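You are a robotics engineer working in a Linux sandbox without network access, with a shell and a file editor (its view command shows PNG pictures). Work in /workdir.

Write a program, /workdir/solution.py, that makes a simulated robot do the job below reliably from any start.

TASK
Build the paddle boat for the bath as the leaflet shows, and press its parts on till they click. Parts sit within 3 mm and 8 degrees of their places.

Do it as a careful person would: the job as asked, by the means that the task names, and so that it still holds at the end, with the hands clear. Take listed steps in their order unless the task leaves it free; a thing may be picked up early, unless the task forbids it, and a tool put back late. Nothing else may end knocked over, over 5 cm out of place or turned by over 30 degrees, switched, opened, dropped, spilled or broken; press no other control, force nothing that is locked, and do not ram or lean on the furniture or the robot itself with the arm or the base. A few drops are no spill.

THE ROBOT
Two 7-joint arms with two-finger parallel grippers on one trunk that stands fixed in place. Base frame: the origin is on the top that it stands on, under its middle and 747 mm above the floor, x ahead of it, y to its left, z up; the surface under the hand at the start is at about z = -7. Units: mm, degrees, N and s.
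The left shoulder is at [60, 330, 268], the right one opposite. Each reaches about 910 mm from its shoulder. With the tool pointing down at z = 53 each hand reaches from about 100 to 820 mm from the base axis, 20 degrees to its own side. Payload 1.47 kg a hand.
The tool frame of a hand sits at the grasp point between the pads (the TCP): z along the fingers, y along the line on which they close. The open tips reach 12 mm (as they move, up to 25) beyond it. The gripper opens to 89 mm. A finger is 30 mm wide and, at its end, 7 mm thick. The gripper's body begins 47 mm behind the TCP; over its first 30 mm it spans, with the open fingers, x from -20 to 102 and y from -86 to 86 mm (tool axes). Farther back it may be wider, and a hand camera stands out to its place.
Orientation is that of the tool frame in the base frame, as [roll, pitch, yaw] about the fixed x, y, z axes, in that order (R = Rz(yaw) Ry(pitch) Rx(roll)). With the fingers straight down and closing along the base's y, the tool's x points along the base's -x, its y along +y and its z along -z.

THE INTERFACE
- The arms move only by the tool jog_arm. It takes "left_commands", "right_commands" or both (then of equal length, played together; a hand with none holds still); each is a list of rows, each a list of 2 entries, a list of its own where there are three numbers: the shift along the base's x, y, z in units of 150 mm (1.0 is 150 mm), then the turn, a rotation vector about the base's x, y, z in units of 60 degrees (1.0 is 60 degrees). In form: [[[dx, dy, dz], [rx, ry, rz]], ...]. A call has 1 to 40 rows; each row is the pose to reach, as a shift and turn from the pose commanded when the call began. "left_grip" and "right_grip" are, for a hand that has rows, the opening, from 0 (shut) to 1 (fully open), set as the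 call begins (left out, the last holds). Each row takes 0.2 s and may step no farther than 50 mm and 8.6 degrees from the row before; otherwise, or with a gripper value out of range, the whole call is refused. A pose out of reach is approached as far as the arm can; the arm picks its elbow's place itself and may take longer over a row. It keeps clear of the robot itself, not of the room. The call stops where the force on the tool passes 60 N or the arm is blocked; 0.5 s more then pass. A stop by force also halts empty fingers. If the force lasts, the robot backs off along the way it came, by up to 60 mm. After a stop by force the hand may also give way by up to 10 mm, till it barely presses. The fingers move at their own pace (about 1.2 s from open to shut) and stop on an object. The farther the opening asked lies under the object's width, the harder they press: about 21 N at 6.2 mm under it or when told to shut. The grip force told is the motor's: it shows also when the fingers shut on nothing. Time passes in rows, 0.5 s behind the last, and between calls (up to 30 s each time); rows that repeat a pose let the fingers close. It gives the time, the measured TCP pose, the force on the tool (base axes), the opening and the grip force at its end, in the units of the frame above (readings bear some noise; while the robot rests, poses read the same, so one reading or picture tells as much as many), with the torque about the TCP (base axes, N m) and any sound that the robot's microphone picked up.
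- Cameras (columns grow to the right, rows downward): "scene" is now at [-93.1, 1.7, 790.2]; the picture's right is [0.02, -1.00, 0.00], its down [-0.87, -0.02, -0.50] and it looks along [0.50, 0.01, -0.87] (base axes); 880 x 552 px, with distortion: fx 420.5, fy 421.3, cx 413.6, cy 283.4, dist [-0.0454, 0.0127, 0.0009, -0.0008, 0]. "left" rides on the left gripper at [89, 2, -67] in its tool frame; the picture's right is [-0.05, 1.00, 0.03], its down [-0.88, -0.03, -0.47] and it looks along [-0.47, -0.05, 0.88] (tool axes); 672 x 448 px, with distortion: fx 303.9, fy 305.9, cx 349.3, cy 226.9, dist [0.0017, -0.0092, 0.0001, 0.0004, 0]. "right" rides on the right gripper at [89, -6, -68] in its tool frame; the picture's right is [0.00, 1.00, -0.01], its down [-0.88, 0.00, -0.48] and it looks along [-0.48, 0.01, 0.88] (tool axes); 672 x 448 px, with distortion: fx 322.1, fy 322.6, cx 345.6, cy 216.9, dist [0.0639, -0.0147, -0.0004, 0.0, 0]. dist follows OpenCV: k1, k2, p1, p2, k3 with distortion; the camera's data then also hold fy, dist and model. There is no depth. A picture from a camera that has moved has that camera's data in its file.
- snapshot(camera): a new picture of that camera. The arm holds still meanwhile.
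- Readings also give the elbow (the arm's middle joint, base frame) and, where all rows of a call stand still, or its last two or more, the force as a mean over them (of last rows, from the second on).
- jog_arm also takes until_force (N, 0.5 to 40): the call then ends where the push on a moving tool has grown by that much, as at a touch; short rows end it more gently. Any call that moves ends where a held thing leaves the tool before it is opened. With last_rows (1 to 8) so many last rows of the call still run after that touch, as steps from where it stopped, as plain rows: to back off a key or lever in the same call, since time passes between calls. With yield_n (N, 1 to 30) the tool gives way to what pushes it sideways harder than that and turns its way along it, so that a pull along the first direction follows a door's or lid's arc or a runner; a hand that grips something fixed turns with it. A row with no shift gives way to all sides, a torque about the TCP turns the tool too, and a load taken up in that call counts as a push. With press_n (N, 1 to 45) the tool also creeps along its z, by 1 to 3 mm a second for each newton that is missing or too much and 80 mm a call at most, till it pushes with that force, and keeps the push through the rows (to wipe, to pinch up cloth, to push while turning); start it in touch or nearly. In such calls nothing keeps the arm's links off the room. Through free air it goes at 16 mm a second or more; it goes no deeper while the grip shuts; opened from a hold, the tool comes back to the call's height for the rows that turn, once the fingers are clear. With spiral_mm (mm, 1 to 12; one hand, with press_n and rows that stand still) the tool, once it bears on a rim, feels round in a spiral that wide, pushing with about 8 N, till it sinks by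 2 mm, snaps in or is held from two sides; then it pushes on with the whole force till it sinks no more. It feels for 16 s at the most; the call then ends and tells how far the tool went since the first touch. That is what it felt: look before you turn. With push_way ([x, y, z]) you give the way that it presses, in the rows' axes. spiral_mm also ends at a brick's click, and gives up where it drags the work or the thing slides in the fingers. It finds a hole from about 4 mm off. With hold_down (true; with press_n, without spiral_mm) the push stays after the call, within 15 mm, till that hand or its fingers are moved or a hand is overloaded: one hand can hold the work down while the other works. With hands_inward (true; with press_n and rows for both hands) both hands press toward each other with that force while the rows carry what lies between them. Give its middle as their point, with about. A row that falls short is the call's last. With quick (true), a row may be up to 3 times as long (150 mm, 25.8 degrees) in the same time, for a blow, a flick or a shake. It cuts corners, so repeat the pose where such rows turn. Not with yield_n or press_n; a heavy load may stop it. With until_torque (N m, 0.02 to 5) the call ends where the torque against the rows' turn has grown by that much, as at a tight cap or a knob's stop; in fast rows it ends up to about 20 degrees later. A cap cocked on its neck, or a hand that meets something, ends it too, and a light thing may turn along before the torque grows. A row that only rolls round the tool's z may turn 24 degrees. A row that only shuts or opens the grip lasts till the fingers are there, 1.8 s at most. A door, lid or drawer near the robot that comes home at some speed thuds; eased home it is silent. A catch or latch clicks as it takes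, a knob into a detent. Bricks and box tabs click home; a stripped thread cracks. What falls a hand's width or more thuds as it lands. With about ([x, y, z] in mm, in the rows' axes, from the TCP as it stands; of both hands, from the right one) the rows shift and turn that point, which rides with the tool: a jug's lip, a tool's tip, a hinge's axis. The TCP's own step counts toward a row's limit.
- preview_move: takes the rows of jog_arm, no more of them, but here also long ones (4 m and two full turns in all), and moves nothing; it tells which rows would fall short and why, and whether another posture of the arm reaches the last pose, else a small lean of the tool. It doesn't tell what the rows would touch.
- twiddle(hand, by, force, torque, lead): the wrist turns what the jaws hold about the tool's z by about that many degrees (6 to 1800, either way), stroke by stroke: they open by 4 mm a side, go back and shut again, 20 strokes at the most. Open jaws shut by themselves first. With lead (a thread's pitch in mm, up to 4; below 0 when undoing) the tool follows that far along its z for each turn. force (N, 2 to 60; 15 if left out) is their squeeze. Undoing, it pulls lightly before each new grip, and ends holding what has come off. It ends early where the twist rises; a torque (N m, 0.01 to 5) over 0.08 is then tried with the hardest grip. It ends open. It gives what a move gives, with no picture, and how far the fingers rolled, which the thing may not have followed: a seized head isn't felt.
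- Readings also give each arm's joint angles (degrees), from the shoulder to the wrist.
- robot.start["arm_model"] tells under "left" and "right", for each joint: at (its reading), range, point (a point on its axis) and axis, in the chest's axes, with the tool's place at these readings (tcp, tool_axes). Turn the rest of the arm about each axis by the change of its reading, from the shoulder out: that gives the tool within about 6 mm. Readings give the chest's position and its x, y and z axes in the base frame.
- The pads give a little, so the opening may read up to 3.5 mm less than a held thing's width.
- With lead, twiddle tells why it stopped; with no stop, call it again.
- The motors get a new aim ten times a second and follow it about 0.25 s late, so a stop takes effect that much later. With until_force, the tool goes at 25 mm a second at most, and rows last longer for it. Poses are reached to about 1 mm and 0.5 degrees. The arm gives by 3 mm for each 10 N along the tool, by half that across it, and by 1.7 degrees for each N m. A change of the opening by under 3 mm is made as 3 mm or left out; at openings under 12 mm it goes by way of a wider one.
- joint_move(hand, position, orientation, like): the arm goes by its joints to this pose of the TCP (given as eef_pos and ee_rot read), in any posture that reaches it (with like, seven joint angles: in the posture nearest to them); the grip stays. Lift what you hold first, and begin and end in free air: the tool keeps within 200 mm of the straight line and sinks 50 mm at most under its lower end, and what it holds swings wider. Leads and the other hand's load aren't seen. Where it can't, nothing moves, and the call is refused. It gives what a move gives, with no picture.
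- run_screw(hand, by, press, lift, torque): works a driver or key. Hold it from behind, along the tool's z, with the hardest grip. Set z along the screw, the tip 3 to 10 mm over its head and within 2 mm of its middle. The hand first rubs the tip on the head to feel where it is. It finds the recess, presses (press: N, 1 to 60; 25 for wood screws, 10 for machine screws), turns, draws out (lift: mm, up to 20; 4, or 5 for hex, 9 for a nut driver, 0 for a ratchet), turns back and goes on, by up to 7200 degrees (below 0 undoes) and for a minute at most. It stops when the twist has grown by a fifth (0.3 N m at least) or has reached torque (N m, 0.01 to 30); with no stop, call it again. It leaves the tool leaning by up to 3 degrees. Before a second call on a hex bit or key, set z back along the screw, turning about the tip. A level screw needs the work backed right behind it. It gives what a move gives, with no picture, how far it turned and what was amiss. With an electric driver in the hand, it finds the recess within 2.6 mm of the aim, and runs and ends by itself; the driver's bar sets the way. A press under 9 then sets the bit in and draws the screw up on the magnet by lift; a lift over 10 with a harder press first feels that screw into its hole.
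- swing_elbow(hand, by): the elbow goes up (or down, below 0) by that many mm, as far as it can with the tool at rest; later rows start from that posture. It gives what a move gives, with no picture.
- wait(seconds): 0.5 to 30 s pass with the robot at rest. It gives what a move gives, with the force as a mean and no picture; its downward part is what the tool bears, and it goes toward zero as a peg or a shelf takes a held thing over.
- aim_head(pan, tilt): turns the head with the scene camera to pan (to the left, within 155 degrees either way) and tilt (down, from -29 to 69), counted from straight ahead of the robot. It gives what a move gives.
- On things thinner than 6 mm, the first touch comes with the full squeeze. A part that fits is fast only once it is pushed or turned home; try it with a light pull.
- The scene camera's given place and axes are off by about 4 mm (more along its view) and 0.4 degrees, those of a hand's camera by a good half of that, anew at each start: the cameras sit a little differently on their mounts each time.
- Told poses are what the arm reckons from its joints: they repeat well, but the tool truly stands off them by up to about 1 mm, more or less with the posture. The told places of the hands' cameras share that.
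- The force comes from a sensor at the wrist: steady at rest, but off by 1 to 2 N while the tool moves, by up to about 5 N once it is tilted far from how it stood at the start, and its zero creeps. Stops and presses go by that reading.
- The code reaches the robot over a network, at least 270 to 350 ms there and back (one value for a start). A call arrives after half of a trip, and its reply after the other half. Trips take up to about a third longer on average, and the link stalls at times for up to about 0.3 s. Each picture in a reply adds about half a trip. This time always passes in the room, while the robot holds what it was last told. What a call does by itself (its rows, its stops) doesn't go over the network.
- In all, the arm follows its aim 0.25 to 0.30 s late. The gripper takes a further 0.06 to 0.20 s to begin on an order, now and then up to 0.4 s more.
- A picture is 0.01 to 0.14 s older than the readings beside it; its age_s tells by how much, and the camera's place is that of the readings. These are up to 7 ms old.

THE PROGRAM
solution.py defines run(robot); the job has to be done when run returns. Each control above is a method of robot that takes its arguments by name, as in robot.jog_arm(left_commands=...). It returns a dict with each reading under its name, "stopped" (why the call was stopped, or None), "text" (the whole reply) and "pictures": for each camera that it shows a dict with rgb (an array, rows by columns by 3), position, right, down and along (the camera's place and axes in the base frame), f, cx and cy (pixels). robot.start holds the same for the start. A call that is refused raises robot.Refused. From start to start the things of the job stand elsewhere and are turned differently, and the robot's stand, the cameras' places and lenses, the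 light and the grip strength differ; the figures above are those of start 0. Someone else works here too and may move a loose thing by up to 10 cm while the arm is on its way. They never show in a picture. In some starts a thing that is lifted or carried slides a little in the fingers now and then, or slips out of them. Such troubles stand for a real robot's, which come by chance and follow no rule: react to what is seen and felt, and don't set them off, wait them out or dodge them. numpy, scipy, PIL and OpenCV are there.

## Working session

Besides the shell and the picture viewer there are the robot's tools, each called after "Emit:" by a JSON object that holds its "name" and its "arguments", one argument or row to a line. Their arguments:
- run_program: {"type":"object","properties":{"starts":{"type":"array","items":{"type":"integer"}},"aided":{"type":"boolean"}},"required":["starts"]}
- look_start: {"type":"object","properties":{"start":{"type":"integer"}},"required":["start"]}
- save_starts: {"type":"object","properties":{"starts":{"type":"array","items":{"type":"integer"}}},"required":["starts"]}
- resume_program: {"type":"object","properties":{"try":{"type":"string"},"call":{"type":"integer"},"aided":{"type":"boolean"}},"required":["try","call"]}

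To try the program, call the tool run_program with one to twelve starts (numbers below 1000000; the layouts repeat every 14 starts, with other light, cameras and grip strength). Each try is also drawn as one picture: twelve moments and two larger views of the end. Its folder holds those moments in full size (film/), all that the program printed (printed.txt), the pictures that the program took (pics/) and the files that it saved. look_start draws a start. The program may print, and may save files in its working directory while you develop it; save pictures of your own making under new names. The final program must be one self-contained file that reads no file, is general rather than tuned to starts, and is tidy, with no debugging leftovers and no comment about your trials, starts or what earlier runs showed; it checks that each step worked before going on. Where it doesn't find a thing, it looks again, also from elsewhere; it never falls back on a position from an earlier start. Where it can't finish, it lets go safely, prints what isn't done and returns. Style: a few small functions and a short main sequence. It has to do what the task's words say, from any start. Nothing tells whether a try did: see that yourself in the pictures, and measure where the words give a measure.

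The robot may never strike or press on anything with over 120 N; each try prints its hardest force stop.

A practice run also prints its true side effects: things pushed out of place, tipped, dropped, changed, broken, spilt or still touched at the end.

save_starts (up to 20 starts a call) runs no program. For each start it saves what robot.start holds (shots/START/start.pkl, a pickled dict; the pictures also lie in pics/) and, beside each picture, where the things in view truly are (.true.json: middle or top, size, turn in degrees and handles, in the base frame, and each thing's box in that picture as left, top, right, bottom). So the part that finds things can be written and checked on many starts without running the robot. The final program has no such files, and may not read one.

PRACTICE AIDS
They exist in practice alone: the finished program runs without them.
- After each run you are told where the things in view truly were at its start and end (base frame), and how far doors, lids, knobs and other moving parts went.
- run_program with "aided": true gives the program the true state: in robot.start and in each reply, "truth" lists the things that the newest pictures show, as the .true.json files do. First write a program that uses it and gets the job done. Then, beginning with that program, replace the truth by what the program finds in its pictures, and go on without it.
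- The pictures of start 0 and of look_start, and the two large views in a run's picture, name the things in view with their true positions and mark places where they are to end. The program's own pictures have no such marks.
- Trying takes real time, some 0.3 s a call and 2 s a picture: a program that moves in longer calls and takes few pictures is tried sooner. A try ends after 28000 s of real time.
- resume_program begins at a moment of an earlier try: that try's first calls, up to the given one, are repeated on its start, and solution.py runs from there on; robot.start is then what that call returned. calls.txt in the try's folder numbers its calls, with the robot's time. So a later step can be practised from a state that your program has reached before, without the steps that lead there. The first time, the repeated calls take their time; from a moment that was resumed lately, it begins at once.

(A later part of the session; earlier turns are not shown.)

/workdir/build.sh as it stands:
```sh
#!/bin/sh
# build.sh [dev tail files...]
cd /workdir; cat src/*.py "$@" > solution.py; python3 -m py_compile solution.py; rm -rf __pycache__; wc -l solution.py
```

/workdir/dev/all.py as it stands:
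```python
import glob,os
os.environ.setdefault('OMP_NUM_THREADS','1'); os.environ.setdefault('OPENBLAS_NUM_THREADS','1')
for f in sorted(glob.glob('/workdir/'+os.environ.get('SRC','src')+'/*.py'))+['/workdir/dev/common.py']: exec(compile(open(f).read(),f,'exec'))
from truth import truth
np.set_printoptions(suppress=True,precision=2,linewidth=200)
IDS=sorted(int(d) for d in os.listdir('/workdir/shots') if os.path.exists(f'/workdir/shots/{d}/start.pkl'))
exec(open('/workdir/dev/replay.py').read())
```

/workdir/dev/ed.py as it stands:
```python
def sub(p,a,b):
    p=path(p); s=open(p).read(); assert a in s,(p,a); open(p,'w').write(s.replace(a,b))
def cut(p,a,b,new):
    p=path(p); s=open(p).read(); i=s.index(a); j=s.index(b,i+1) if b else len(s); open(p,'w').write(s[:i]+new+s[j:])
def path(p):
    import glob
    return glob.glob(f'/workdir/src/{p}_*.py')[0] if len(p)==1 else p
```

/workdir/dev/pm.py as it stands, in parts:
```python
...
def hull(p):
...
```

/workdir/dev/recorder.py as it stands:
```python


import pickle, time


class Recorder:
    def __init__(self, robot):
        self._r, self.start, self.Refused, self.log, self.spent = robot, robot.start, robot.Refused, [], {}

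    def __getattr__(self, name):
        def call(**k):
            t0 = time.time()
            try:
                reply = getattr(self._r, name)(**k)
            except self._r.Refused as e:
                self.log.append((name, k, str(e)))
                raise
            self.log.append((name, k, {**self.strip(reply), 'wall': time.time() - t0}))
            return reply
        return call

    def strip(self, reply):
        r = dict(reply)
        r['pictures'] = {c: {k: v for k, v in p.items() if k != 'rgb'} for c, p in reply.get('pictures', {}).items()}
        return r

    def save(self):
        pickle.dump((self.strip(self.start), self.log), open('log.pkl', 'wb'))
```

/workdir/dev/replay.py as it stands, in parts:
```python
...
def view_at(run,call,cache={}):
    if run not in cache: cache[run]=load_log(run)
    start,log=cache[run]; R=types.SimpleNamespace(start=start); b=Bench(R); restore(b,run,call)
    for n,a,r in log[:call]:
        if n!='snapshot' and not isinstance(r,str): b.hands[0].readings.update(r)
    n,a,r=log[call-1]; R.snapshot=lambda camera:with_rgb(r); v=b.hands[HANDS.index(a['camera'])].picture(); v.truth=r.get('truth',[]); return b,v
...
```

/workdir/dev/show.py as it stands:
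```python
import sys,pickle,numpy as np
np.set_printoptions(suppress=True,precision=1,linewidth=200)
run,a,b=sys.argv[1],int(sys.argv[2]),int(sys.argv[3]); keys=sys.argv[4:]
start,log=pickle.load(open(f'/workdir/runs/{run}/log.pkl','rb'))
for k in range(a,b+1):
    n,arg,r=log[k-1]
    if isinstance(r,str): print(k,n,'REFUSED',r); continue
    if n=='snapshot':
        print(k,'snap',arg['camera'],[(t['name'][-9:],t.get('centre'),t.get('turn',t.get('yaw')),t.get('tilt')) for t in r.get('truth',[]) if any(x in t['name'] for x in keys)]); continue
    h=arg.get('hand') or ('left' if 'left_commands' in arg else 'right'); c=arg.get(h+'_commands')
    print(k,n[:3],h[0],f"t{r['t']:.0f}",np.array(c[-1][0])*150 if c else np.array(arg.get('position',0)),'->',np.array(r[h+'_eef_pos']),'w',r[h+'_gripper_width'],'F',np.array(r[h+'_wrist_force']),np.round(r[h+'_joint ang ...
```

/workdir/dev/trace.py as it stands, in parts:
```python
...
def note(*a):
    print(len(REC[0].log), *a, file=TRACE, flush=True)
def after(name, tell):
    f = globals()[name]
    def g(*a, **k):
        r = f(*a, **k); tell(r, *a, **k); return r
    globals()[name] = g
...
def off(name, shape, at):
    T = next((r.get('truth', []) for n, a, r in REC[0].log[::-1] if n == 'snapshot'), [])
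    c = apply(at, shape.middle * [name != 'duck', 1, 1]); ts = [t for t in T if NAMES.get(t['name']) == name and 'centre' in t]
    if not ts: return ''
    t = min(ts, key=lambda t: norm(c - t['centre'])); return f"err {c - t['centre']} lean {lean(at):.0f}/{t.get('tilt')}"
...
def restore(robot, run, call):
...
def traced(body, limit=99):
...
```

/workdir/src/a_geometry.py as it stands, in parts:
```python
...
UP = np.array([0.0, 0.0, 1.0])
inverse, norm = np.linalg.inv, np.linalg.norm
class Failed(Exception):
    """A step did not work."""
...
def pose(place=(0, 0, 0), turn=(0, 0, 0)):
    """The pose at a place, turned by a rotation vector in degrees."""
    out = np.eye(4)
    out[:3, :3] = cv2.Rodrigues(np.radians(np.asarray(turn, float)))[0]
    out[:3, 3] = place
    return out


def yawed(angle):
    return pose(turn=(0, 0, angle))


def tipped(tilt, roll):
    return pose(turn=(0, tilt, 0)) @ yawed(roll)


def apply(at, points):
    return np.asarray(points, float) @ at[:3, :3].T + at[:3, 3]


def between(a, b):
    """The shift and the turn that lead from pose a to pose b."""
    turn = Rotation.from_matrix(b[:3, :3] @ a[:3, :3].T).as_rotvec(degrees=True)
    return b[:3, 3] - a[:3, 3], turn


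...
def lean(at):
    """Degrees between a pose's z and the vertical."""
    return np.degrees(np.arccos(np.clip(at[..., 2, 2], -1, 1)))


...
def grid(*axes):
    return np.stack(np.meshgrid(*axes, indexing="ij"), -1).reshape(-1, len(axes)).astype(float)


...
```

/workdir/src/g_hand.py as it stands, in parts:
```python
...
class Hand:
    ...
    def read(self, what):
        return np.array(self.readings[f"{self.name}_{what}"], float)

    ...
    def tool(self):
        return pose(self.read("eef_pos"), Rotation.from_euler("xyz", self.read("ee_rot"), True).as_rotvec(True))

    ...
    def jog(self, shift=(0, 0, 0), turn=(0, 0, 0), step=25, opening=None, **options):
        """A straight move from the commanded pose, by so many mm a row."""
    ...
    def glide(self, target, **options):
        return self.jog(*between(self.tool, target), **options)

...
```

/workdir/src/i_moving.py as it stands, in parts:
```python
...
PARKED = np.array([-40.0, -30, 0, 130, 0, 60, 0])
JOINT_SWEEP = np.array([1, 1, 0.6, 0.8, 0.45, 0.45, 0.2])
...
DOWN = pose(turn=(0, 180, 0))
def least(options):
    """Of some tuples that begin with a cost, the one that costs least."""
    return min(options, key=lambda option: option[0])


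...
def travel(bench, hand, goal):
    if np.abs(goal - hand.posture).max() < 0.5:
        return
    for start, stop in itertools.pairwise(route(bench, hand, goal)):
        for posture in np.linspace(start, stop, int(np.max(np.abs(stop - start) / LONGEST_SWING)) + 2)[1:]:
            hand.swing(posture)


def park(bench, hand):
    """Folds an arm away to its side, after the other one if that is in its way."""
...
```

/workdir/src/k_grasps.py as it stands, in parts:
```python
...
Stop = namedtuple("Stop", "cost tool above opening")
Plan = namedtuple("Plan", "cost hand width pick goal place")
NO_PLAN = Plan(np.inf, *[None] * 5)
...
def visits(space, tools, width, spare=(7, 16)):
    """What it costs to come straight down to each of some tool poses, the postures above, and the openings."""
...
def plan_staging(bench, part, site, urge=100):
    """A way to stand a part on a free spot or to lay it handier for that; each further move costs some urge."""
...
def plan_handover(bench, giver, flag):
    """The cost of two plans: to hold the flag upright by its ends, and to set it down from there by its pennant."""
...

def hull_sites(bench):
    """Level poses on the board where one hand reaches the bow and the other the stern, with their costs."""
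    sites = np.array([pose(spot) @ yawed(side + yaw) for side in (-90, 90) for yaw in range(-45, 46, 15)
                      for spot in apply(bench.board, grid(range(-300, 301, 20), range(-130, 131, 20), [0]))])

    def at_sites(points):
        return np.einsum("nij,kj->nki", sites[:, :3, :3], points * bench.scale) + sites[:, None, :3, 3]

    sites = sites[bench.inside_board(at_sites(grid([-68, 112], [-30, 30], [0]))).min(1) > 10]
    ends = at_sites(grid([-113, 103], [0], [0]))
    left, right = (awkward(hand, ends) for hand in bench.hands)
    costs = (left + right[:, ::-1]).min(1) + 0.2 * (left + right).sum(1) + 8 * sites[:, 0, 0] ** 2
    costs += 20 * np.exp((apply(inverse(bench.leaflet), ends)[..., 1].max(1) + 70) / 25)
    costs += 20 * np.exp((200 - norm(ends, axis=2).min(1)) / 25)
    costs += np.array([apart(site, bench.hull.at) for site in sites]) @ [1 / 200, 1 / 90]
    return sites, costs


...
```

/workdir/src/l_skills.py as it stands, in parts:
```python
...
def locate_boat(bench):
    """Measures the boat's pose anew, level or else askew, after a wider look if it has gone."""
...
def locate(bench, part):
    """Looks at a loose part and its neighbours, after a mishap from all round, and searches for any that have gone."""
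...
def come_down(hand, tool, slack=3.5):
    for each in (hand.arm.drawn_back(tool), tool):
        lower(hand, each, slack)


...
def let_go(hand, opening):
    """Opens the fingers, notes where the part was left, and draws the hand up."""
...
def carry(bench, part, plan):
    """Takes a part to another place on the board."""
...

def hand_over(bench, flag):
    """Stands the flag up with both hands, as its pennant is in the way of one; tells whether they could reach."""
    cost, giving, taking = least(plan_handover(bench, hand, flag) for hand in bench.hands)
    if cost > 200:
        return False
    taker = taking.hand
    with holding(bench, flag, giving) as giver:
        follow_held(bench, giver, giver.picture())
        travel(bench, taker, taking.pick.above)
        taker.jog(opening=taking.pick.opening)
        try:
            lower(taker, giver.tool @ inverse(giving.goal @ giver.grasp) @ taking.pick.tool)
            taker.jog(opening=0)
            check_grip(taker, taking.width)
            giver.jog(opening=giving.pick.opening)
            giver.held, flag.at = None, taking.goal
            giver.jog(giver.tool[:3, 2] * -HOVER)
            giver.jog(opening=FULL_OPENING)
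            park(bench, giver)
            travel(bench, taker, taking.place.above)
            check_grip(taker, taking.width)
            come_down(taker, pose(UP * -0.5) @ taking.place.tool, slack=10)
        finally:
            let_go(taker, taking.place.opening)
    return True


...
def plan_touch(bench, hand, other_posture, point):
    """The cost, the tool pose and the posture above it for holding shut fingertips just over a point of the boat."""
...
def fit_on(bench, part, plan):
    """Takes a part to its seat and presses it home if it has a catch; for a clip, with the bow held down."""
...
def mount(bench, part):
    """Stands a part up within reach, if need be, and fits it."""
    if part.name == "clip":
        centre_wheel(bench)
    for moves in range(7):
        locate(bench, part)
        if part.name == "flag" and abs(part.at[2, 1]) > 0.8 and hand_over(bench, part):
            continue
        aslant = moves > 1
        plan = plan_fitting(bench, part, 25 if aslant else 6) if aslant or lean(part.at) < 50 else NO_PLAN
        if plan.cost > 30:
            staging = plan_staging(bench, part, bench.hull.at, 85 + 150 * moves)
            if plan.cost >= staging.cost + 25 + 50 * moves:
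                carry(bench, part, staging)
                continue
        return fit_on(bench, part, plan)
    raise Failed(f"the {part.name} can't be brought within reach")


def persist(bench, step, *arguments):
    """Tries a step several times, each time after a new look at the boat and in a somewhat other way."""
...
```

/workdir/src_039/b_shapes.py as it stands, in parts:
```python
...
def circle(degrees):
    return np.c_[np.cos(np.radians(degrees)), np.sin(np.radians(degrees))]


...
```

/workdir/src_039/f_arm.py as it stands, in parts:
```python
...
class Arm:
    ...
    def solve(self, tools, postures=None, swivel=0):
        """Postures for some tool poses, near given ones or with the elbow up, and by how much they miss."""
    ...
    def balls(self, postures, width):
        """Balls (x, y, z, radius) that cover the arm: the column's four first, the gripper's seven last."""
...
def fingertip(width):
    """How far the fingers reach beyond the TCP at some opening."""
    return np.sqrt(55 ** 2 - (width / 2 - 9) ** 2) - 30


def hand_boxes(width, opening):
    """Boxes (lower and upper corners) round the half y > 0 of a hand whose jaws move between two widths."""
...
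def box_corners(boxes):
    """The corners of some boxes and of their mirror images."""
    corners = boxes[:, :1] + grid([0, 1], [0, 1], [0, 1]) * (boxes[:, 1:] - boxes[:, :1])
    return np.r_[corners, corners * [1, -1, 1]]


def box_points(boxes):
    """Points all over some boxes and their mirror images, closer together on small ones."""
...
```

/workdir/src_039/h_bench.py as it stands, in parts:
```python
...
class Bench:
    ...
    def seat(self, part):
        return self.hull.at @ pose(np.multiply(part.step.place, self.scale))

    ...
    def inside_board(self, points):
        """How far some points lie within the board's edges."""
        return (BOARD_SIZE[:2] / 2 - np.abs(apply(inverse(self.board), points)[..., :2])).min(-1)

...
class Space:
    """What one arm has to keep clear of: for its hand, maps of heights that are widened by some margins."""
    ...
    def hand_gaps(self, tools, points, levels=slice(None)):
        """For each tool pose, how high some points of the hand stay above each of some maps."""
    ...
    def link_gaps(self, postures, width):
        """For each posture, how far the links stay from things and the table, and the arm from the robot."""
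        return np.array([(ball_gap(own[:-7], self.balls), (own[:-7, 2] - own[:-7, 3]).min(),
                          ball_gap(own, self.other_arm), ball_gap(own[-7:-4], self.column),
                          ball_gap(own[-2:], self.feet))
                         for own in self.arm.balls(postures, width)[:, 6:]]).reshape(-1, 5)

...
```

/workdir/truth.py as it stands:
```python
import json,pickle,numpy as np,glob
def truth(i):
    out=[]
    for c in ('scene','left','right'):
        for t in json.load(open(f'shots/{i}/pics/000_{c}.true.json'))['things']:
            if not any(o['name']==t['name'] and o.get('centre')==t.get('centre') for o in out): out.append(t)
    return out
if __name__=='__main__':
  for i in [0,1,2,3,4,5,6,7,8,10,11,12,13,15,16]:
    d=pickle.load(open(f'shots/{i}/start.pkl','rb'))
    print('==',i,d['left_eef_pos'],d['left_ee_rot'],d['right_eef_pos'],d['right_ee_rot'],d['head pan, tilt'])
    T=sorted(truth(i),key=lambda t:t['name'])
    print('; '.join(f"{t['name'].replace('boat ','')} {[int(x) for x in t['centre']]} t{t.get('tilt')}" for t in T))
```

```bash
cd /workdir && cat src/f_arm.py; python3 dev/show.py 041_start117 574 590 flag q; awk '$1>=560 && $1<=600' runs/041_start117/trace.txt | grep TAKE; cat > dev/t109.py <<'E'
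exec(open('dev/all.py').read())
for run,call in (('041_start108',279),('041_start108',425)):
    b,v=view_at(run,call)
    part=[p for p in b.parts if p.name=='clip' and not p.mounted][0]; part.at=b.seat(part)
    hand=b.hands[1]; point=np.multiply(part.step.place,b.scale)+UP*15*b.scale
    ways = grid([-2.5, 0, 2.5], [-2.5, 0, 2.5], [fingertip(0) + 4], range(0, 360, 30))
    tools = np.array([b.hull.at @ pose(point + way[:3]) @ yawed(way[3]) @ DOWN for way in ways])
    sp=Space(b, hand, hand.other.posture)
    stops = visits(sp, tools, 0, (0, 0))
    g=sp.hand_gaps(tools,box_points(hand_boxes(0,0)))
    for yaw in range(0,360,30):
        i=np.flatnonzero(ways[:,3]==yaw); i=i[(stops.cost[i]+3*norm(ways[i,:2],axis=1)).argmin()]
        print(ways[i],round(stops.cost[i],1),g[i].round(1),sp.link_gaps(hand.arm.solve(tools[i:i+1],stops.above[i:i+1])[0],0).round(0))
E
python3 dev/t109.py
```

```text
# ---------------------------------------------------------------- arm and gripper models

class Arm:
    """Kinematics of one arm, for many postures (in degrees) at once."""

    def __init__(self, model, chest):
        self.zero = np.array(model["at"], float)
        self.low, self.high = np.array(model["range"], float).T + [[5], [-5]]
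        self.points = apply(chest, model["point"])
        self.axes = unit(model["axis"]) @ chest[:3, :3].T
        self.tool = pose(model["tcp"])
        self.tool[:3, :3] = Rotation.from_matrix(np.transpose(model["tool_axes"])).as_matrix()
        self.tool = chest @ self.tool
        self.shoulder = self.points[0]

    def forward(self, postures):
        """Tool poses, and the places and axes of the joints."""
        angles = np.radians(np.atleast_2d(postures) - self.zero)[..., None, None]
        turn, shift = np.tile(np.eye(3), (len(angles), 1, 1)), 0
        points, axes = [], []
        for k, (point, axis) in enumerate(zip(self.points, self.axes)):
            points.append(turn @ point + shift)
            axes.append(turn @ axis)
            spin = np.cross(np.eye(3), axis)
            turn = turn @ (np.eye(3) + np.sin(angles[:, k]) * spin + (1 - np.cos(angles[:, k])) * (spin @ spin))
            shift = points[-1] - turn @ point
        tools = np.tile(np.eye(4), (len(angles), 1, 1))
        tools[:, :3, :3], tools[:, :3, 3] = turn, shift
        return tools @ self.tool, np.stack(points, 1), np.stack(axes, 1)

    def first_guess(self, tools, swivel):
        """Postures that face the given tool poses."""
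        out = tools[:, :3, 3] - 200 * tools[:, :3, 2] - self.shoulder
        postures = np.tile([0.0, 15, swivel, 110, 0, 55, 0], (len(tools), 1))
        postures[:, 0] = np.degrees(np.arctan2(out[:, 1], out[:, 0])) * np.sign(self.axes[0, 2])
        now, _, axes = self.forward(postures)
        rest = Rotation.from_matrix(tools[:, :3, :3] @ now[:, :3, :3].transpose(0, 2, 1)).as_quat()
        postures[:, 6] = np.degrees(2 * np.arctan2((rest[:, :3] * axes[:, 6]).sum(1), rest[:, 3]))
        return postures

    def solve(self, tools, postures=None, swivel=0):
        """Postures for some tool poses, near given ones or with the elbow up, and by how much they miss."""
        fresh = postures is None
        postures = self.first_guess(tools, swivel) if fresh else np.array(np.atleast_2d(postures), float)
        ease = np.array([1, 1, 0.15, 1, 1, 1, 1])
        for damping in np.geomspace(80, 4, 22 if fresh else 10):
            now, points, axes = self.forward(postures)
            twist = np.cross(now[:, :3, :3], tools[:, :3, :3], axis=1).sum(2) / 2
            miss = np.c_[tools[:, :3, 3] - now[:, :3, 3], 300 * twist]
            slopes = np.dstack([np.cross(axes, now[:, None, :3, 3] - points), 300 * axes]) * ease[:, None]
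            pull = np.linalg.solve(slopes.transpose(0, 2, 1) @ slopes + damping ** 2 * np.eye(6), miss[..., None])
            postures += np.clip(np.degrees(slopes @ pull)[..., 0] * ease, -25, 25)
            if fresh:
                postures[:, 6] = (postures[:, 6] + 180) % 360 - 180
            postures[:, :6] = np.clip(postures, self.low, self.high)[:, :6]
        beyond = np.abs(postures - np.clip(postures, self.low, self.high)).max(1)
        return postures, norm(miss, axis=1) + 5 * beyond

    def balls(self, postures, width):
        """Balls (x, y, z, radius) that cover the arm: the column's four first, the gripper's seven last."""
        tools, points, axes = self.forward(postures)
        shoulder, _, upper, elbow, wrist, _, flange = points.transpose(1, 0, 2)
        forearm = axes[:, 4] * ((wrist - elbow) * axes[:, 4]).sum(1, keepdims=True)
        knob = flange - axes[:, 6] * ((flange - wrist) * axes[:, 6]).sum(1, keepdims=True)
        balls = [(shoulder - k * UP, 64) for k in (240, 160, 80, 0)]
        balls += [(shoulder + k * axes[:, 1], 74) for k in (-55, 55)]
        balls += [(shoulder + k * (upper - shoulder), 70) for k in (0.3, 0.55, 0.8)]
        balls += [(elbow + k * axes[:, 3], 60) for k in (-50, 50)]
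        balls += [(wrist - k * forearm, 56) for k in (0.8, 0.6, 0.4, 0.2)]
        balls += [(wrist, 68), (knob, 52), ((knob + flange) / 2, 50), (flange, 48)]
        gripper = [(0, 0, -120, 70), (0, 0, -60, 65), (85, 0, -80, 50)]
        gripper += [(0, side * width / 2, z, 35 - z) for z in (-20, 10) for side in (-1, 1)]
        balls += [(tools[:, :3] @ [x, y, z, 1], radius) for x, y, z, radius in gripper]
        return np.stack([np.c_[at, np.full(len(at), radius)] for at, radius in balls], 1)

    def drawn_back(self, tools):
        """Tool poses drawn back so that fingers which are under a part or at the robot's feet can go straight up."""
        place = np.abs(tools[..., :2, 3])
        at_foot = (norm(place - np.abs(self.shoulder[:2]), axis=-1) < 145) | (norm(place, axis=-1) < 105)
        out = tools.copy()
        out[..., 3] -= tools[..., 2] * np.maximum(16 * np.abs(tools[..., 2, 1]), 45 * at_foot)[..., None]
        return out

    def strain(self, postures):
        """A cost that grows toward the joints' limits, behind the post, a stretched elbow and a straight wrist."""
        slack = np.minimum(postures - self.low, self.high - postures)
        inward, elbow, wrist = postures[:, [0, 3, 5]].T
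        return (20 * np.exp(-np.maximum(slack, 0) / 6).sum(1) + 0.03 * np.abs(postures[:, [2, 4]]).sum(1)
                + 0.1 * np.maximum(inward - 100, 0) ** 2 + 0.02 * np.maximum(50 - elbow, 0) ** 2
                + 15 * np.exp(-(wrist / 12) ** 2))


def fingertip(width):
    """How far the fingers reach beyond the TCP at some opening."""
    return np.sqrt(55 ** 2 - (width / 2 - 9) ** 2) - 30


def hand_boxes(width, opening):
    """Boxes (lower and upper corners) round the half y > 0 of a hand whose jaws move between two widths."""
    inner, outer, tip = width / 2, opening / 2, fingertip(min(max(18, width), opening))
    return np.array([[(-15.5, inner, tip - 18), (15.5, outer + 7.5, tip)],
                     [(-15.5, inner, tip - 36), (15.5, outer + 11, tip - 18)],
                     [(-15.5, inner, tip - 50), (15.5, outer + 22, tip - 36)],
                     [(-18, inner, -77), (18, outer + 42, tip - 50)],
                     [(-22, 0, -77), (22, 52, -47)],
                     [(-43, 0, -160), (43, 57, -77)],
                     [(-59, 0, -160), (-43, 30, -98)],
                     [(0, 0, -112), (108, 30, -52)]])


def box_corners(boxes):
    """The corners of some boxes and of their mirror images."""
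    corners = boxes[:, :1] + grid([0, 1], [0, 1], [0, 1]) * (boxes[:, 1:] - boxes[:, :1])
    return np.r_[corners, corners * [1, -1, 1]]


def box_points(boxes):
    """Points all over some boxes and their mirror images, closer together on small ones."""
    points = []
    for low, high in boxes:
        counts = np.ceil((high - low) / np.clip((high - low).max() / 6, 4, 12)).astype(int) + 1
        shares = grid(*(np.linspace(0, 1, count) for count in counts))
        points.append(low + shares[(shares[:, 0] % 1 == 0) | (shares[:, 2] == 1)] * (high - low))
    return np.concatenate(points + [half * [1, -1, 1] for half in points])


def finger_plate(width, tip, corner, near, far):
    plate = block(width, tip + 40, [(0, -abs(far - near) / 2), (0, abs(far - near) / 2)], BLACK, corner, y=tip / 2 - 20)
    return moved(plate, (0.3, (near + far) / 2, -1.8), (90, 0, 0))


FULL_OPENING, PAD_GIVE = 88.8, 0.6
ARM_GIVE = 0.6  # mm for each newton
OPEN_FINGERS = Shape([finger_plate(width, tip, corner, side * near, side * far) for side in (-1, 1)
                      for width, tip, corner, near, far in
                      ((29, 12.3, 2.4, 44.4, 46.1), (30.7, 13, 2.2, 46.1, 51.6), (30.7, -3.9, 0.3, 51.6, 52.3))])
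574 jog l t1214 [-0.4  0.3 -6.7] -> [385.8 131.8 119.3] w 38.8 F [-0.2 -0.6 -0.3] [ 30  -7   1 144   0  42 -78]   
575 jog l t1216 [ 0.1 -0.7 -9.5] -> [386.3 131.4 115.3] w 38.8 F [-0.1 -0.5  0. ] [ 30  -6   1 145   0  42 -78]  stopped in row 5 (left hand): the force on the tool changed by as much as was asked; the c 
576 jog l t1217 [0. 0. 0.] -> [386.6 131.3 115.3] w 38.8 F [-2.2  1.   6.3] [ 30  -6   1 144   0  42 -78]   
577 jog l t1234 [0. 0. 0.] -> [388.6 129.4 110.9] w 38.8 F [-0.4  2.3  8.1] [ 30  -6   2 145   0  40 -78]   
578 snap left [('boat flag', [196.0, 367.0, 13.0], -110.0, 90)]
579 jog l t1236 [ 0.  0. -2.] -> [388.6 129.4 110.8] w 38.8 F [-2.6  3.  12.5] [ 30  -6   2 145   0  40 -78]   
580 jog l t1238 [-0.9  0.3 -3.2] -> [388.8 129.5 110.7] w 38.8 F [-3.   4.1 18. ] [ 30  -6   1 145   1  40 -79]   
581 jog l t1239 [ 1.1 -0.2  5. ] -> [388.7 129.4 110.9] w 38.8 F [-1.   1.5  8.2] [ 30  -6   1 145   1  40 -78]   
582 jog l t1240 [0.  0.  4.6] -> [387.7 129.9 111.2] w 38.8 F [1.2 0.1 0.5] [ 30  -6   1 145   1  40 -78]   
583 jog l t1241 [0. 0. 0.] -> [387.3 129.8 111.1] w 54.8 F [ 0.  -0.5 -0.3] [ 30  -6   1 145   2  40 -79]   
584 jog l t1242 [-0.   0.   0.2] -> [387.3 129.7 111.1] w 54.8 F [ 0.  -0.4 -0.3] [ 30  -6   1 145   2  40 -79]   
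585 jog l t1244 [ 0.  0. 75.] -> [386.8 129.8 186.5] w 54.8 F [ 0.  -0.5 -0.5] [ 30 -14   1 139   2  54 -79]   
586 jog l t1246 [0. 0. 0.] -> [387.  129.7 186.3] w 88.8 F [ 0.  -0.5 -0.5] [ 30 -14   1 139   2  54 -79]   
587 snap left [('boat flag', [190.0, 368.0, 10.0], -134.0, 115)]
588 jog l t1249 [0. 0. 0.] -> [387.  129.7 186.2] w 0.0 F [-0.1 -0.5 -0.3] [ 30 -14   1 139   2  54 -79]   
589 joi l t1250 [387.8 128.9 211.2] -> [387.9 128.6 211.5] w 0.0 F [-0.1 -0.7 -0.2] [ 30 -15   2 136   1  60 -78]   
590 jog l t1254 [ -0.1   0.3 -75.3] -> [387.9 129.3 136.2] w 0.0 F [-0.1 -0.5  0. ] [ 29  -8   2 142   0  46 -77]   
560 TAKE wheelhouse left cost 6 (0,1) lean 0/0 w 38.9 [234.  770.5  15. ] L0 -> [385.6 130.6  75.2] L0 t 1185.5
[-2.5  -2.5  28.26  0.  ] inf [ 4.  -2.4 -2.6 -2.6 -2.6 -2.6] [[ 71. 190.  51. 112. 146.]]
[-2.5   2.5  28.26 30.  ] 52.5 [ 1.2  0.  -0.8 -1.8 -2.2 -2.6] [[ 68. 190.  50. 142. 141.]]
[-2.5  -2.5  28.26 60.  ] inf [-2.4 -2.6 -2.6 -2.6 -2.6 -2.6] [[-38. -74.  79. 189. 175.]]
[ 0.    0.   28.26 90.  ] 43.2 [ 4.  -2.5 -2.6 -2.6 -2.6 -2.6] [[ 70. 190.  48. 166. 143.]]
[ -2.5   -2.5   28.26 120.  ] inf [-2.6 -2.6 -2.6 -2.6 -2.6 -2.6] [[  2.  74. -64. 175. 179.]]
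[ -2.5   -2.5   28.26 150.  ] inf [-2.5 -2.6 -2.6 -2.6 -2.6 -2.6] [[-15.  35. -44. 150. 153.]]
[ -2.5   -2.5   28.26 180.  ] inf [ 4.  -2.4 -2.6 -2.6 -2.6 -2.6] [[130. 190.   0. 165. 146.]]
[ -2.5   -2.5   28.26 210.  ] inf [-2.6 -2.6 -2.6 -2.6 -2.6 -2.6] [[ 18. 135. -80. 175. 161.]]
[ -2.5   -2.5   28.26 240.  ] inf [-2.4 -2.6 -2.6 -2.6 -2.6 -2.6] [[ -1.  62. -45. 156. 156.]]
[  0.     0.    28.26 270.  ] 56.8 [ 4.  -2.5 -2.6 -2.6 -2.6 -2.6] [[ 70. 190.  42. 166. 143.]]
[ -2.5   -2.5   28.26 300.  ] inf [-2.6 -2.6 -2.6 -2.6 -2.6 -2.6] [[ 16. 103. -72. 163. 145.]]
[  2.5    2.5   28.26 330.  ] 61.6 [ 0.1 -0.4 -1.8 -2.1 -2.5 -2.6] [[ 69. 190.  45. 107. 140.]]
[-2.5  -2.5  28.26  0.  ] inf [ 4.   4.   4.   4.   4.  -1.7] [[ 90. 190.  62. 153. 209.]]
[ 0.   -2.5  28.26 30.  ] 43.1 [ 4.  -0.5 -1.4 -1.6 -1.7 -1.7] [[ 89. 190.  59. 194. 209.]]
[-2.5  -2.5  28.26 60.  ] inf [-1.7 -1.7 -1.7 -1.7 -1.7 -1.7] [[-15. -79. 107. 204. 188.]]
[ 0.    0.   28.26 90.  ] 52.4 [ 0.7 -1.6 -1.7 -1.7 -1.7 -1.7] [[ 88. 190.  59. 197. 207.]]
[ -2.5   -2.5   28.26 120.  ] inf [-0.8 -1.7 -1.7 -1.7 -1.7 -1.7] [[ 60. 131. -45. 218. 214.]]
[ -2.5   -2.5   28.26 150.  ] 40.3 [ 1.4  0.9 -1.  -1.  -1.7 -1.7] [[ 90. 190.  26. 197. 209.]]
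[ -2.5   -2.5   28.26 180.  ] inf [ 4.   4.   4.   4.   4.  -1.7] [[130. 190.  -1. 197. 209.]]
[ -2.5   -2.5   28.26 210.  ] inf [-0.9 -1.  -1.7 -1.7 -1.7 -1.7] [[-26.  29. -59. 177. 178.]]
[ -2.5   -2.5   28.26 240.  ] inf [-1.7 -1.7 -1.7 -1.7 -1.7 -1.7] [[ 20.  92. -80. 202. 201.]]
[  0.     0.    28.26 270.  ] 52.4 [ 0.7 -1.6 -1.7 -1.7 -1.7 -1.7] [[ 88. 190.  59. 181. 207.]]
[ -2.5   -2.5   28.26 300.  ] inf [-0.8 -1.7 -1.7 -1.7 -1.7 -1.7] [[-16.  59. -71. 167. 171.]]
[ -2.5   -2.5   28.26 330.  ] 38.5 [ 1.4  0.9 -1.  -1.  -1.7 -1.7] [[ 90. 190.  62. 134. 209.]]
```

```bash
cd /workdir && python3 - <<'E'
exec(open('dev/ed.py').read())
sub('l','''    ways = grid([-2.5, 0, 2.5], [-2.5, 0, 2.5], [fingertip(0) + 4], range(0, 360, 30))
    tools = np.array([bench.hull.at @ pose(point + way[:3]) @ yawed(way[3]) @ DOWN for way in ways])
    stops = visits(Space(bench, hand, other_posture), tools, 0, (0, 0))
    costs = stops.cost + 3 * norm(ways[:, :2], axis=1) + 0.1 * norm((stops.above - hand.posture) * JOINT_SWEEP, axis=1)
''','''    ways = grid([-2.5, 0, 2.5], [-2.5, 0, 2.5], [fingertip(0) + 4], range(0, 360, 10))
    tools = np.array([bench.hull.at @ pose(point + way[:3]) @ yawed(way[3]) @ DOWN for way in ways])
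    space = Space(bench, hand, other_posture)
    stops = visits(space, tools, 0, (0, 0))
    costs = stops.cost + 3 * norm(ways[:, :2], axis=1) + 0.1 * norm((stops.above - hand.posture) * JOINT_SWEEP, axis=1)
    costs += 100 * (space.hand_gaps(tools, grid(range(-15, 16), range(-7, 8), [fingertip(0)]), slice(1))[:, 0] < 2)
''')
sub('k','''def hull_sites(bench):''','''def plan_shove(bench, hand, part):
    """The best way to push a part over the ground with the side of the shut fingertips, out of a tight spot."""
    heading, side, tilt = grid(range(0, 360, 10), [-90, 90], range(-50, 51, 10)).T
    ways, skin = np.insert(circle(heading), 2, 0, 1), apply(part.at, part.shape.skin)
    lever = ((skin.mean(0) - skin) @ ways.T).max(0)
    tips = [*skin.mean(0)[:2], skin[:, 2].min() + 3.5] - ways * (lever[:, None] + 14)
    starts = np.array([pose(tip) @ yawed(a) @ tipped(180 + t, 0) @ pose((15.5 * np.sign(t), 0, -fingertip(0)))
                       for tip, a, t in zip(tips, heading + side, tilt)])
    half = np.array([pose(40 * way) for way in ways])
    space, goals = Space(bench, hand, PARKED, [part]), half @ half @ part.at
    stops = [visits(space, tools, 0, (0, 0)) for tools in (starts, half @ starts, half @ half @ starts)]
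    spots = part.middle + 80 * ways
    room = (cdist(spots, tall := np.r_[space.balls, space.feet][:, :3]) - np.r_[space.balls, space.feet][:, 3]).min(1)
    costs = sum(stop.cost for stop in stops) + 2 * lever + 300 * np.exp(-room / 40)
    costs += 3 * bench.restless * bench.random.random(len(costs))
    blocked = np.minimum(*(space.hand_gaps(at, part.shape.skin, slice(1))[:, 0] for at in (half @ part.at, goals))) < -3
    costs[blocked | (bench.inside_board(spots) < min(bench.inside_board(part.middle), 0) - 30)] = np.inf
    i = costs.argmin()
    start, _, end = (Stop(*(v[i] for v in stop)) for stop in stops)
    return Plan(costs[i], hand, 0, start, goals[i], end)


def hull_sites(bench):''')
sub('k','''    spots = part.middle + 80 * ways
    room = (cdist(spots, tall := np.r_[space.balls, space.feet][:, :3]) - np.r_[space.balls, space.feet][:, 3]).min(1)
''','''    spots, balls = part.middle + 80 * ways, np.r_[space.balls, space.feet]
    room = (cdist(spots, balls[:, :3]) - balls[:, 3]).min(1)
''')
sub('l','''def hand_over(bench, flag):''','''def shove(bench, part):
    """Pushes a part that no hand can take to a more open spot."""
    plan = least(plan_shove(bench, hand, part) for hand in bench.hands)
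    if plan.cost == np.inf:
        raise Failed(f"no way to take the {part.name}")
    park(bench, plan.hand.other)
    plan.hand.jog(opening=0)
    travel(bench, plan.hand, plan.pick.above)
    try:
        come_down(plan.hand, plan.pick.tool)
        plan.hand.glide(plan.place.tool, step=5, until_force=6)
        part.at, part.tumbled = pose(between(plan.place.tool, plan.hand.tool)[0] * [1, 1, 0]) @ plan.goal, True
    finally:
        let_go(plan.hand, 0)


def hand_over(bench, flag):''')
sub('l','''        if plan.cost > 30:
            staging = plan_staging(bench, part, bench.hull.at, 85 + 150 * moves)
            if plan.cost >= staging.cost + 25 + 50 * moves:
                carry(bench, part, staging)
                continue
        return fit_on(bench, part, plan)
''','''        staging = plan_staging(bench, part, bench.hull.at, 85 + 150 * moves) if plan.cost > 30 else NO_PLAN
        if plan.cost < staging.cost + 25 + 50 * moves:
            return fit_on(bench, part, plan)
        if staging.cost < np.inf:
            carry(bench, part, staging)
        else:
            shove(bench, part)
''')
E
cat > dev/t110.py <<'E'
exec(open('dev/all.py').read())
import time
for run,call in (('041_start108',279),('041_start108',425),('041_start108',510),('041_start108',594),('041_start122',334)):
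    b,v=view_at(run,call)
    part=[p for p in b.parts if p.name=='clip' and not p.mounted][0]; part.at=b.seat(part)
    hand=b.hands[1]; point=np.multiply(part.step.place,b.scale)+UP*15*b.scale
    t=time.time(); c,h,tool,above=plan_touch(b,hand,hand.other.posture,point); rel=inverse(b.hull.at@pose(point))@tool
    print(run,call,round(c),rel[:3,3],np.degrees(np.arctan2(rel[1,0],rel[0,0])).round(),above.round(),round(time.time()-t,1))
print(hand.arm.low,hand.arm.high)
b,v=view_at('041_start117',943); part=b.parts[-1]; print(part.middle,part.at[2])
for hand in b.hands:
    t=time.time(); p=plan_shove(b,hand,part)
    print(hand.name,p.cost,p.pick.cost,p.place.cost,p.pick.tool[:3,2],apply(p.pick.tool,box_corners(hand_boxes(0,0)[:1]).reshape(-1,3))[:,2].min(),apply(p.goal,part.shape.middle),p.pick.above.round(),p.place.above.round(),round(time.time()-t,1))
    if p.cost<np.inf:
        at=part.at; part.at=p.goal; s=plan_staging(b,part,b.hull.at,235); print('   then',s.cost,s.hand and (s.hand.name,s.pick.cost,lean(-s.pick.tool)),[plan_handover(b,h,part)[0] for h in b.hands]); part.at=at
E
python3 dev/t110.py; cat dev/tail_x.py
```

```text
041_start108 279 27 [-0.    2.5  28.26] 170.0 [  70.   14.   -0.  110.    0.   56. -161.] 0.2
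041_start108 425 33 [-2.5  -2.5  28.26] 160.0 [  62.   13.   -0.  112.    0.   55. -158.] 0.2
041_start108 510 30 [-2.5  -2.5  28.26] 160.0 [  62.   13.   -0.  112.    0.   55. -157.] 0.1
041_start108 594 30 [ 0.   -2.5  28.26] 170.0 [  62.   14.   -0.  111.    0.   55. -166.] 0.1
041_start122 334 35 [-2.5  -2.5  28.26] 160.0 [  62.   12.    0.  113.    0.   55. -158.] 0.2
[-170. -111. -170.    2. -170.  -90. -170.] [170. 113. 170. 176. 170. 173. 170.]
[174.3  361.59   4.76] [ 0.18  0.98 -0.02  7.09]
left 138.32587474000368 37.910653359574354 14.93922105603751 [-0.5   0.   -0.87] 2.1909571881816454 [174.3  441.59   4.76] [  1. -36.   0. 162.   0.  84.   1.] [-17. -33.  -0. 161.  -8.  82. -13.] 0.3
   then 329.23144001913624 ('left', np.float64(18.397893875991077), np.float64(30.476092468425044)) [np.float64(inf), np.float64(inf)]
right inf inf inf [ 0.   -0.77 -0.64] 2.1909571881816454 [254.3  361.59   4.76] [0. 0. 0. 0. 0. 0. 0.] [0. 0. 0. 0. 0. 0. 0.] 0.3
CASES = [('033_start68', 594, 1), ('033_start63', 598, 1), ('033_start58', 712, 1)]
def body(robot):
    def when(c): return [r for n, a, r in pickle.load(open(f'/workdir/runs/{c[0]}/log.pkl', 'rb'))[1][:c[1]] if n != 'snapshot' and not isinstance(r, str)][-1]
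    t = robot.wait(seconds=0.5)['t']
    name, call, n = min(CASES, key=lambda c: abs(when(c)['t'] - t)); print(name, t)
    b = restore(robot, name, call)
    for p in [p for p in b.parts[1:] if not p.mounted][:n]:
        if p.at is not None and p.middle[2] > 60: p.at = resting(p.shape, p.at, [*p.middle[:2], b.board[2, 3]])
        persist(b, mount, p)
run = traced(body, 6)
```

```bash
cd /workdir && sed -n '807p' runs/041_start117/calls.txt; sed -n '233p' runs/041_start108/calls.txt; sed -n '834p' runs/040_start117/calls.txt; wc -l runs/041_start117/calls.txt; python3 dev/show.py 041_start117 805 808; cat > dev/tail_x.py <<'E'
CASES = {1690: ('041_start117', 807, 1), 470: ('041_start108', 233, 2), 1745: ('041_start117', 807, 1)}
def body(robot):
    now = robot.wait(seconds=0.5)
    name, call, n = CASES[min(CASES, key=lambda t: abs(now['t'] - t))]; print(name, now['t'])
    b = restore(robot, name, call); b.hands[0].readings.update(now)
    if n == 1: locate_boat(b)
    for p in [p for p in b.parts[1:] if not p.mounted][:n]:
        persist(b, mount, p)
    for hand in b.hands: park(b, hand)
run = traced(body, 8)
E
./build.sh dev/recorder.py dev/trace.py dev/tail_x.py
```

```text
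807 1694.0 s joint_move
233 464.3 s snapshot
834 1736.7 s jog_arm
1020 runs/041_start117/calls.txt
805 jog l t1688 [ 0.  0. 75.] -> [413.5 208.9 190.2] w 28.0 F [-0.5 -0.8 -0.7]    
806 jog l t1689 [0. 0. 0.] -> [413.8 208.8 190.5] w 88.8 F [-0.5 -0.7 -0.5]    
807 snap left []
808 joi l t1694 [318.6 279.6 146.2] -> [318.8 279.3 145.9] w 88.8 F [-0.2 -0.7 -0.4]    
2209 solution.py
```

Emit:
{"name": "resume_program", "arguments": {
  "try": "041_start117",
  "call": 806,
  "aided": true
}}

```text
start 117: the program ran to its end; ended at 1898 s after 104 calls; force stops 0; side effects: none; picture: runs/042_start117/film.png
truly, at the start (base frame, mm): boat hull middle [263.0, 388.0, 28.0], turned 75.0 degrees; ballast block middle [505.0, 452.0, 21.0], turned -43.0 degrees; paddle wheel middle [253.0, 157.0, 33.0], turned -1.0 degrees; life ring middle [158.0, 560.0, 4.0], turned -171.0 degrees; boat cabin middle [419.0, 440.0, 25.0], turned -82.0 degrees; axle clip middle [366.0, 30.0, 12.0], turned 38.0 degrees; axle clip middle [183.0, 70.0, 12.0], turned 101.0 degrees; deck vent middle [90.0, 192.0, 9.0], turned 169.0 degrees; deck vent middle [403.0, 312.0, 15.0], turned -60.0 degrees; wheelhouse middle [233.0, 771.0, 14.0], turned -64.0 degrees; smokestack middle [407.0, 662.0, 17.0], turned -50.0 degrees; wheelhouse roof middle [476.0, 602.0, 12.0], turned 150.0 degrees; smokestack crown middle [268.0, 572.0, 12.0], turned 55.0 degrees; duck captain middle [434.0, 135.0, 17.0], turned 33.0 degrees; boat mast middle [331.0, 170.0, 13.0], turned 44.0 degrees; boat flag middle [196.0, 367.0, 13.0], turned -110.0 degrees
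truly, at the end (base frame, mm): boat hull middle [379.0, 110.0, 28.0], turned 70.0 degrees; paddle wheel middle [340.0, 2.0, 40.0], turned 70.0 degrees; life ring middle [372.0, 90.0, 81.0], turned 88.0 degrees; boat cabin middle [379.0, 110.0, 62.0], turned 70.0 degrees; axle clip middle [307.0, 14.0, 54.0], turned -110.0 degrees; axle clip middle [372.0, -10.0, 54.0], turned 71.0 degrees; deck vent middle [379.0, 43.0, 59.0], turned 122.0 degrees; deck vent middle [337.0, 59.0, 59.0], turned 29.0 degrees; wheelhouse middle [387.0, 131.0, 91.0], turned 70.0 degrees; smokestack middle [372.0, 90.0, 99.0], turned -7.0 degrees; wheelhouse roof middle [387.0, 131.0, 109.0], turned 70.0 degrees; smokestack crown middle [372.0, 90.0, 124.0], turned 23.0 degrees; duck captain middle [402.0, 174.0, 65.0], turned 71.0 degrees; boat mast middle [416.0, 210.0, 83.0], turned 67.0 degrees; boat flag middle [411.0, 199.0, 126.0], turned 68.0 degrees; bath boat board middle [358.0, 350.0, 1.0], turned -94.0 degrees
041_start117 1689.5
wall 285 cpu 28 MB 405
```

Emit:
{"name": "resume_program", "arguments": {
  "try": "041_start108",
  "call": 233,
  "aided": true
}}

```text
start 108: the program ran to its end; ended at 671 s after 110 calls; force stops 0; side effects: none; picture: runs/043_start108/film.png
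truly, at the start (base frame, mm): boat hull middle [262.0, 379.0, 27.0], turned 43.0 degrees; ballast block middle [232.0, 552.0, 13.0], turned -124.0 degrees; paddle wheel middle [210.0, 176.0, 28.0], turned 87.0 degrees; life ring middle [506.0, 573.0, 10.0], turned 81.0 degrees; boat cabin middle [471.0, 429.0, 24.0], turned -89.0 degrees; axle clip middle [514.0, 73.0, 12.0], turned -131.0 degrees; axle clip middle [227.0, 86.0, 12.0], turned -128.0 degrees; deck vent middle [364.0, 1.0, 12.0], turned -70.0 degrees; deck vent middle [424.0, -27.0, 8.0], turned -102.0 degrees; wheelhouse middle [199.0, 653.0, 13.0], turned 2.0 degrees; smokestack middle [537.0, 677.0, 9.0], turned 48.0 degrees; wheelhouse roof middle [298.0, 606.0, 11.0], turned -143.0 degrees; smokestack crown middle [531.0, 456.0, 12.0], turned -16.0 degrees; duck captain middle [347.0, 168.0, 16.0], turned -166.0 degrees; boat mast middle [397.0, 112.0, 12.0], turned 28.0 degrees; boat flag middle [414.0, 181.0, 12.0], turned 6.0 degrees
truly, at the end (base frame, mm): boat hull middle [328.0, 243.0, 27.0], turned 60.0 degrees; paddle wheel middle [272.0, 146.0, 38.0], turned 60.0 degrees; life ring middle [506.0, 573.0, 10.0], turned 81.0 degrees; boat cabin middle [328.0, 243.0, 60.0], turned 60.0 degrees; axle clip middle [301.0, 130.0, 51.0], turned 60.0 degrees; axle clip middle [243.0, 163.0, 51.0], turned 60.0 degrees; deck vent middle [364.0, 1.0, 12.0], turned -70.0 degrees; deck vent middle [424.0, -27.0, 8.0], turned -102.0 degrees; smokestack middle [537.0, 677.0, 9.0], turned 48.0 degrees; smokestack crown middle [531.0, 456.0, 12.0], turned -16.0 degrees; duck captain middle [531.0, 307.0, 26.0], turned -151.0 degrees; boat mast middle [397.0, 112.0, 12.0], turned 28.0 degrees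; boat flag middle [414.0, 181.0, 12.0], turned 6.0 degrees; bath boat board middle [411.0, 326.0, 1.0], turned -99.0 degrees
041_start108 465.7
wall 330 cpu 22 MB 308
```

Emit:
{"name": "resume_program", "arguments": {
  "try": "040_start117",
  "call": 834,
  "aided": true
}}

```text
start 117: the program ran to its end; ended at 1935 s after 88 calls; force stops 0; side effects: none; picture: runs/044_start117/film.png
truly, at the start (base frame, mm): boat hull middle [263.0, 388.0, 28.0], turned 75.0 degrees; ballast block middle [505.0, 452.0, 21.0], turned -43.0 degrees; paddle wheel middle [253.0, 157.0, 33.0], turned -1.0 degrees; life ring middle [158.0, 560.0, 4.0], turned -171.0 degrees; boat cabin middle [419.0, 440.0, 25.0], turned -82.0 degrees; axle clip middle [366.0, 30.0, 12.0], turned 38.0 degrees; axle clip middle [183.0, 70.0, 12.0], turned 101.0 degrees; deck vent middle [90.0, 192.0, 9.0], turned 169.0 degrees; deck vent middle [403.0, 312.0, 15.0], turned -60.0 degrees; wheelhouse middle [233.0, 771.0, 14.0], turned -64.0 degrees; smokestack middle [407.0, 662.0, 17.0], turned -50.0 degrees; wheelhouse roof middle [476.0, 602.0, 12.0], turned 150.0 degrees; smokestack crown middle [268.0, 572.0, 12.0], turned 55.0 degrees; duck captain middle [434.0, 135.0, 17.0], turned 33.0 degrees; boat mast middle [331.0, 170.0, 13.0], turned 44.0 degrees; boat flag middle [196.0, 367.0, 13.0], turned -110.0 degrees
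truly, at the end (base frame, mm): boat hull middle [375.0, 111.0, 28.0], turned 76.0 degrees; paddle wheel middle [348.0, -1.0, 40.0], turned 75.0 degrees; life ring middle [370.0, 91.0, 81.0], turned 109.0 degrees; boat cabin middle [375.0, 111.0, 62.0], turned 76.0 degrees; axle clip middle [313.0, 8.0, 54.0], turned -104.0 degrees; axle clip middle [380.0, -9.0, 54.0], turned 75.0 degrees; deck vent middle [382.0, 45.0, 59.0], turned 115.0 degrees; deck vent middle [338.0, 56.0, 59.0], turned -99.0 degrees; wheelhouse middle [381.0, 133.0, 91.0], turned 75.0 degrees; smokestack middle [370.0, 90.0, 99.0], turned 0.0 degrees; wheelhouse roof middle [381.0, 133.0, 109.0], turned 76.0 degrees; smokestack crown middle [370.0, 90.0, 124.0], turned 11.0 degrees; duck captain middle [392.0, 177.0, 65.0], turned 76.0 degrees; boat mast middle [401.0, 214.0, 83.0], turned -147.0 degrees; boat flag middle [399.0, 203.0, 126.0], turned 77.0 degrees; bath boat board middle [358.0, 350.0, 1.0], turned -94.0 degrees
041_start117 1736.2
wall 263 cpu 45 MB 320
```

```bash
cd /workdir; for r in 042_start117 044_start117; do echo == $r; grep "TAKE\|FAILED\|HANDOVER\|settle\|snap\|search" runs/$r/trace.txt | cut -c1-170; done; echo == 043; grep "TAKE\|FAILED\|HOME\|snap\|WHEEL" runs/043_start108/trace.txt | cut -c1-170
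```

```text
== 042_start117
817    settle flag 0.13 [-3.  -1.6 -1.3] [ 2.2  0.6 -5.4] err [ 4.8 -1.4  3.8] lean 83/115
817    HANDOVER
817 TAKE flag left cost 190 (27,2) lean 32/32 w 24.6 [190.7 367.    9.5] L104 -> [317.6 516.6  19.2] L104 t 1711.2
837    settle flag 0.59 [ 3.4 -2.7 -2.4] [ 1.  13.9 -1.3] err [0.3 0.4 2.2] lean 100/90
837    HANDOVER
837 TAKE flag left cost 0 (3,3) lean 10/90 w 24.6 [328.3 528.1  11.7] L90 -> [216.9  71.8 220.6] L0 t 1761.4
868    settle flag 0.72 [-0.1  0.9 -1.3] [ 0.2 -0.3  1. ] err [-0.4 -0.5 -0.5] lean 0/0
868 TAKE flag right cost 9 (0,1) lean 0/0 w 16.2 [198.6  64.4  17.9] L0 -> [415.  209.2 113.4] L0 t 1824.0
905      jog r [-1.4 -2.  -7. ] [-0.2  0.1  0.4] -> [415.7 209.7 162.6] F [ 1.   0.  25.8] 0.0 snap 
== 044_start117
817    settle flag 0.01 [-3.  -1.6  1.3] [-1.1  0.8 -7. ] err [ 16.1 -16.2   8.4] lean 84/156
817 TAKE flag left cost 306 (15,0) lean 32/32 w 16.2 [179.9 383.9   8.4] L158 -> [401.7 390.6  31.1] L158 t 1758.9
837    settle flag 0.31 [ 0.4 -0.8  1.9] [-1.1  1.9  1.2] err [ 6.6  0.3 -0.3] lean 156/180
837 TAKE flag left cost 328 (1,10) lean 30/60 w 16.2 [401.3 390.   17.9] L180 -> [445.  490.1  13.7] L90 t 1817.0
857 TAKE flag left cost 44 (9,7) lean 39/50 w 16.2 [444.2 477.2  25.4] L89 -> [401.1 213.5 113.4] L0 t 1862.6
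890      jog l [-3.3  1.7 -7. ] [0.1 0.3 0. ] -> [401.  213.5 162.7] F [-0.8 -1.2 26.2] 0.0 snap 
== 043
238    WHEEL -0.4 err [-0.5 -0.3 -0.3] lean 0/0
243 TAKE clip right cost 31 (7,4) lean 0/0 w 26.6 [227.2  86.3  12.7] L0 -> [243.5 162.4  44.8] L0 t 486.2
272      jog r [-0.8 -1.8 -5.1] [-1.1  0.6  0. ] -> [234.9 168.9  79.3] F [ 0.4  0.4 12.4] 27.0 snap 
287    WHEEL -0.4 err [ 0.2 -0.1  0.7] lean 0/0
291 TAKE clip right cost 20 (0,5) lean 0/0 w 26.6 [514.7  72.8  12.7] L0 -> [300.9 130.1  44.8] L0 t 577.9
325    HOME
333      jog r [-1.4 -3.  -7. ] [-0.9  0.8  0. ] -> [304.  128.3  82.7] F [ 0.9  1.7 20.8] 0.0 snap 
```

```bash
cd /workdir && cat > dev/tail_x.py <<'E'
CASES = {1690: ('041_start117', 807, 1), 470: ('041_start108', 233, 2)}
after('plan_shove', lambda r, b, h, p: note('SHOVE', p.name, h.name, round(min(r.cost, 9999)), p.middle, '->', apply(r.goal, p.shape.middle), r.pick.tool[:3, 2]))
def body(robot):
    now = robot.wait(seconds=0.5)
    name, call, n = CASES[min(CASES, key=lambda t: abs(now['t'] - t))]; print(name, now['t'])
    b = restore(robot, name, call); b.hands[0].readings.update(now)
    for p in [p for p in b.parts[1:] if not p.mounted and p.name in ('flag', 'clip', 'vent', 'stack')]:
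        with suppress(Failed):
            locate(b, p); shove(b, p); note('AFTER', p.middle); locate(b, p); note('FOUND', p.middle, off(p.name, p.shape, p.at))
    if n == 1: persist(b, mount, p)
    for hand in b.hands: park(b, hand)
run = traced(body, 8)
E
./build.sh dev/recorder.py dev/trace.py dev/tail_x.py
```

```text
2211 solution.py
```

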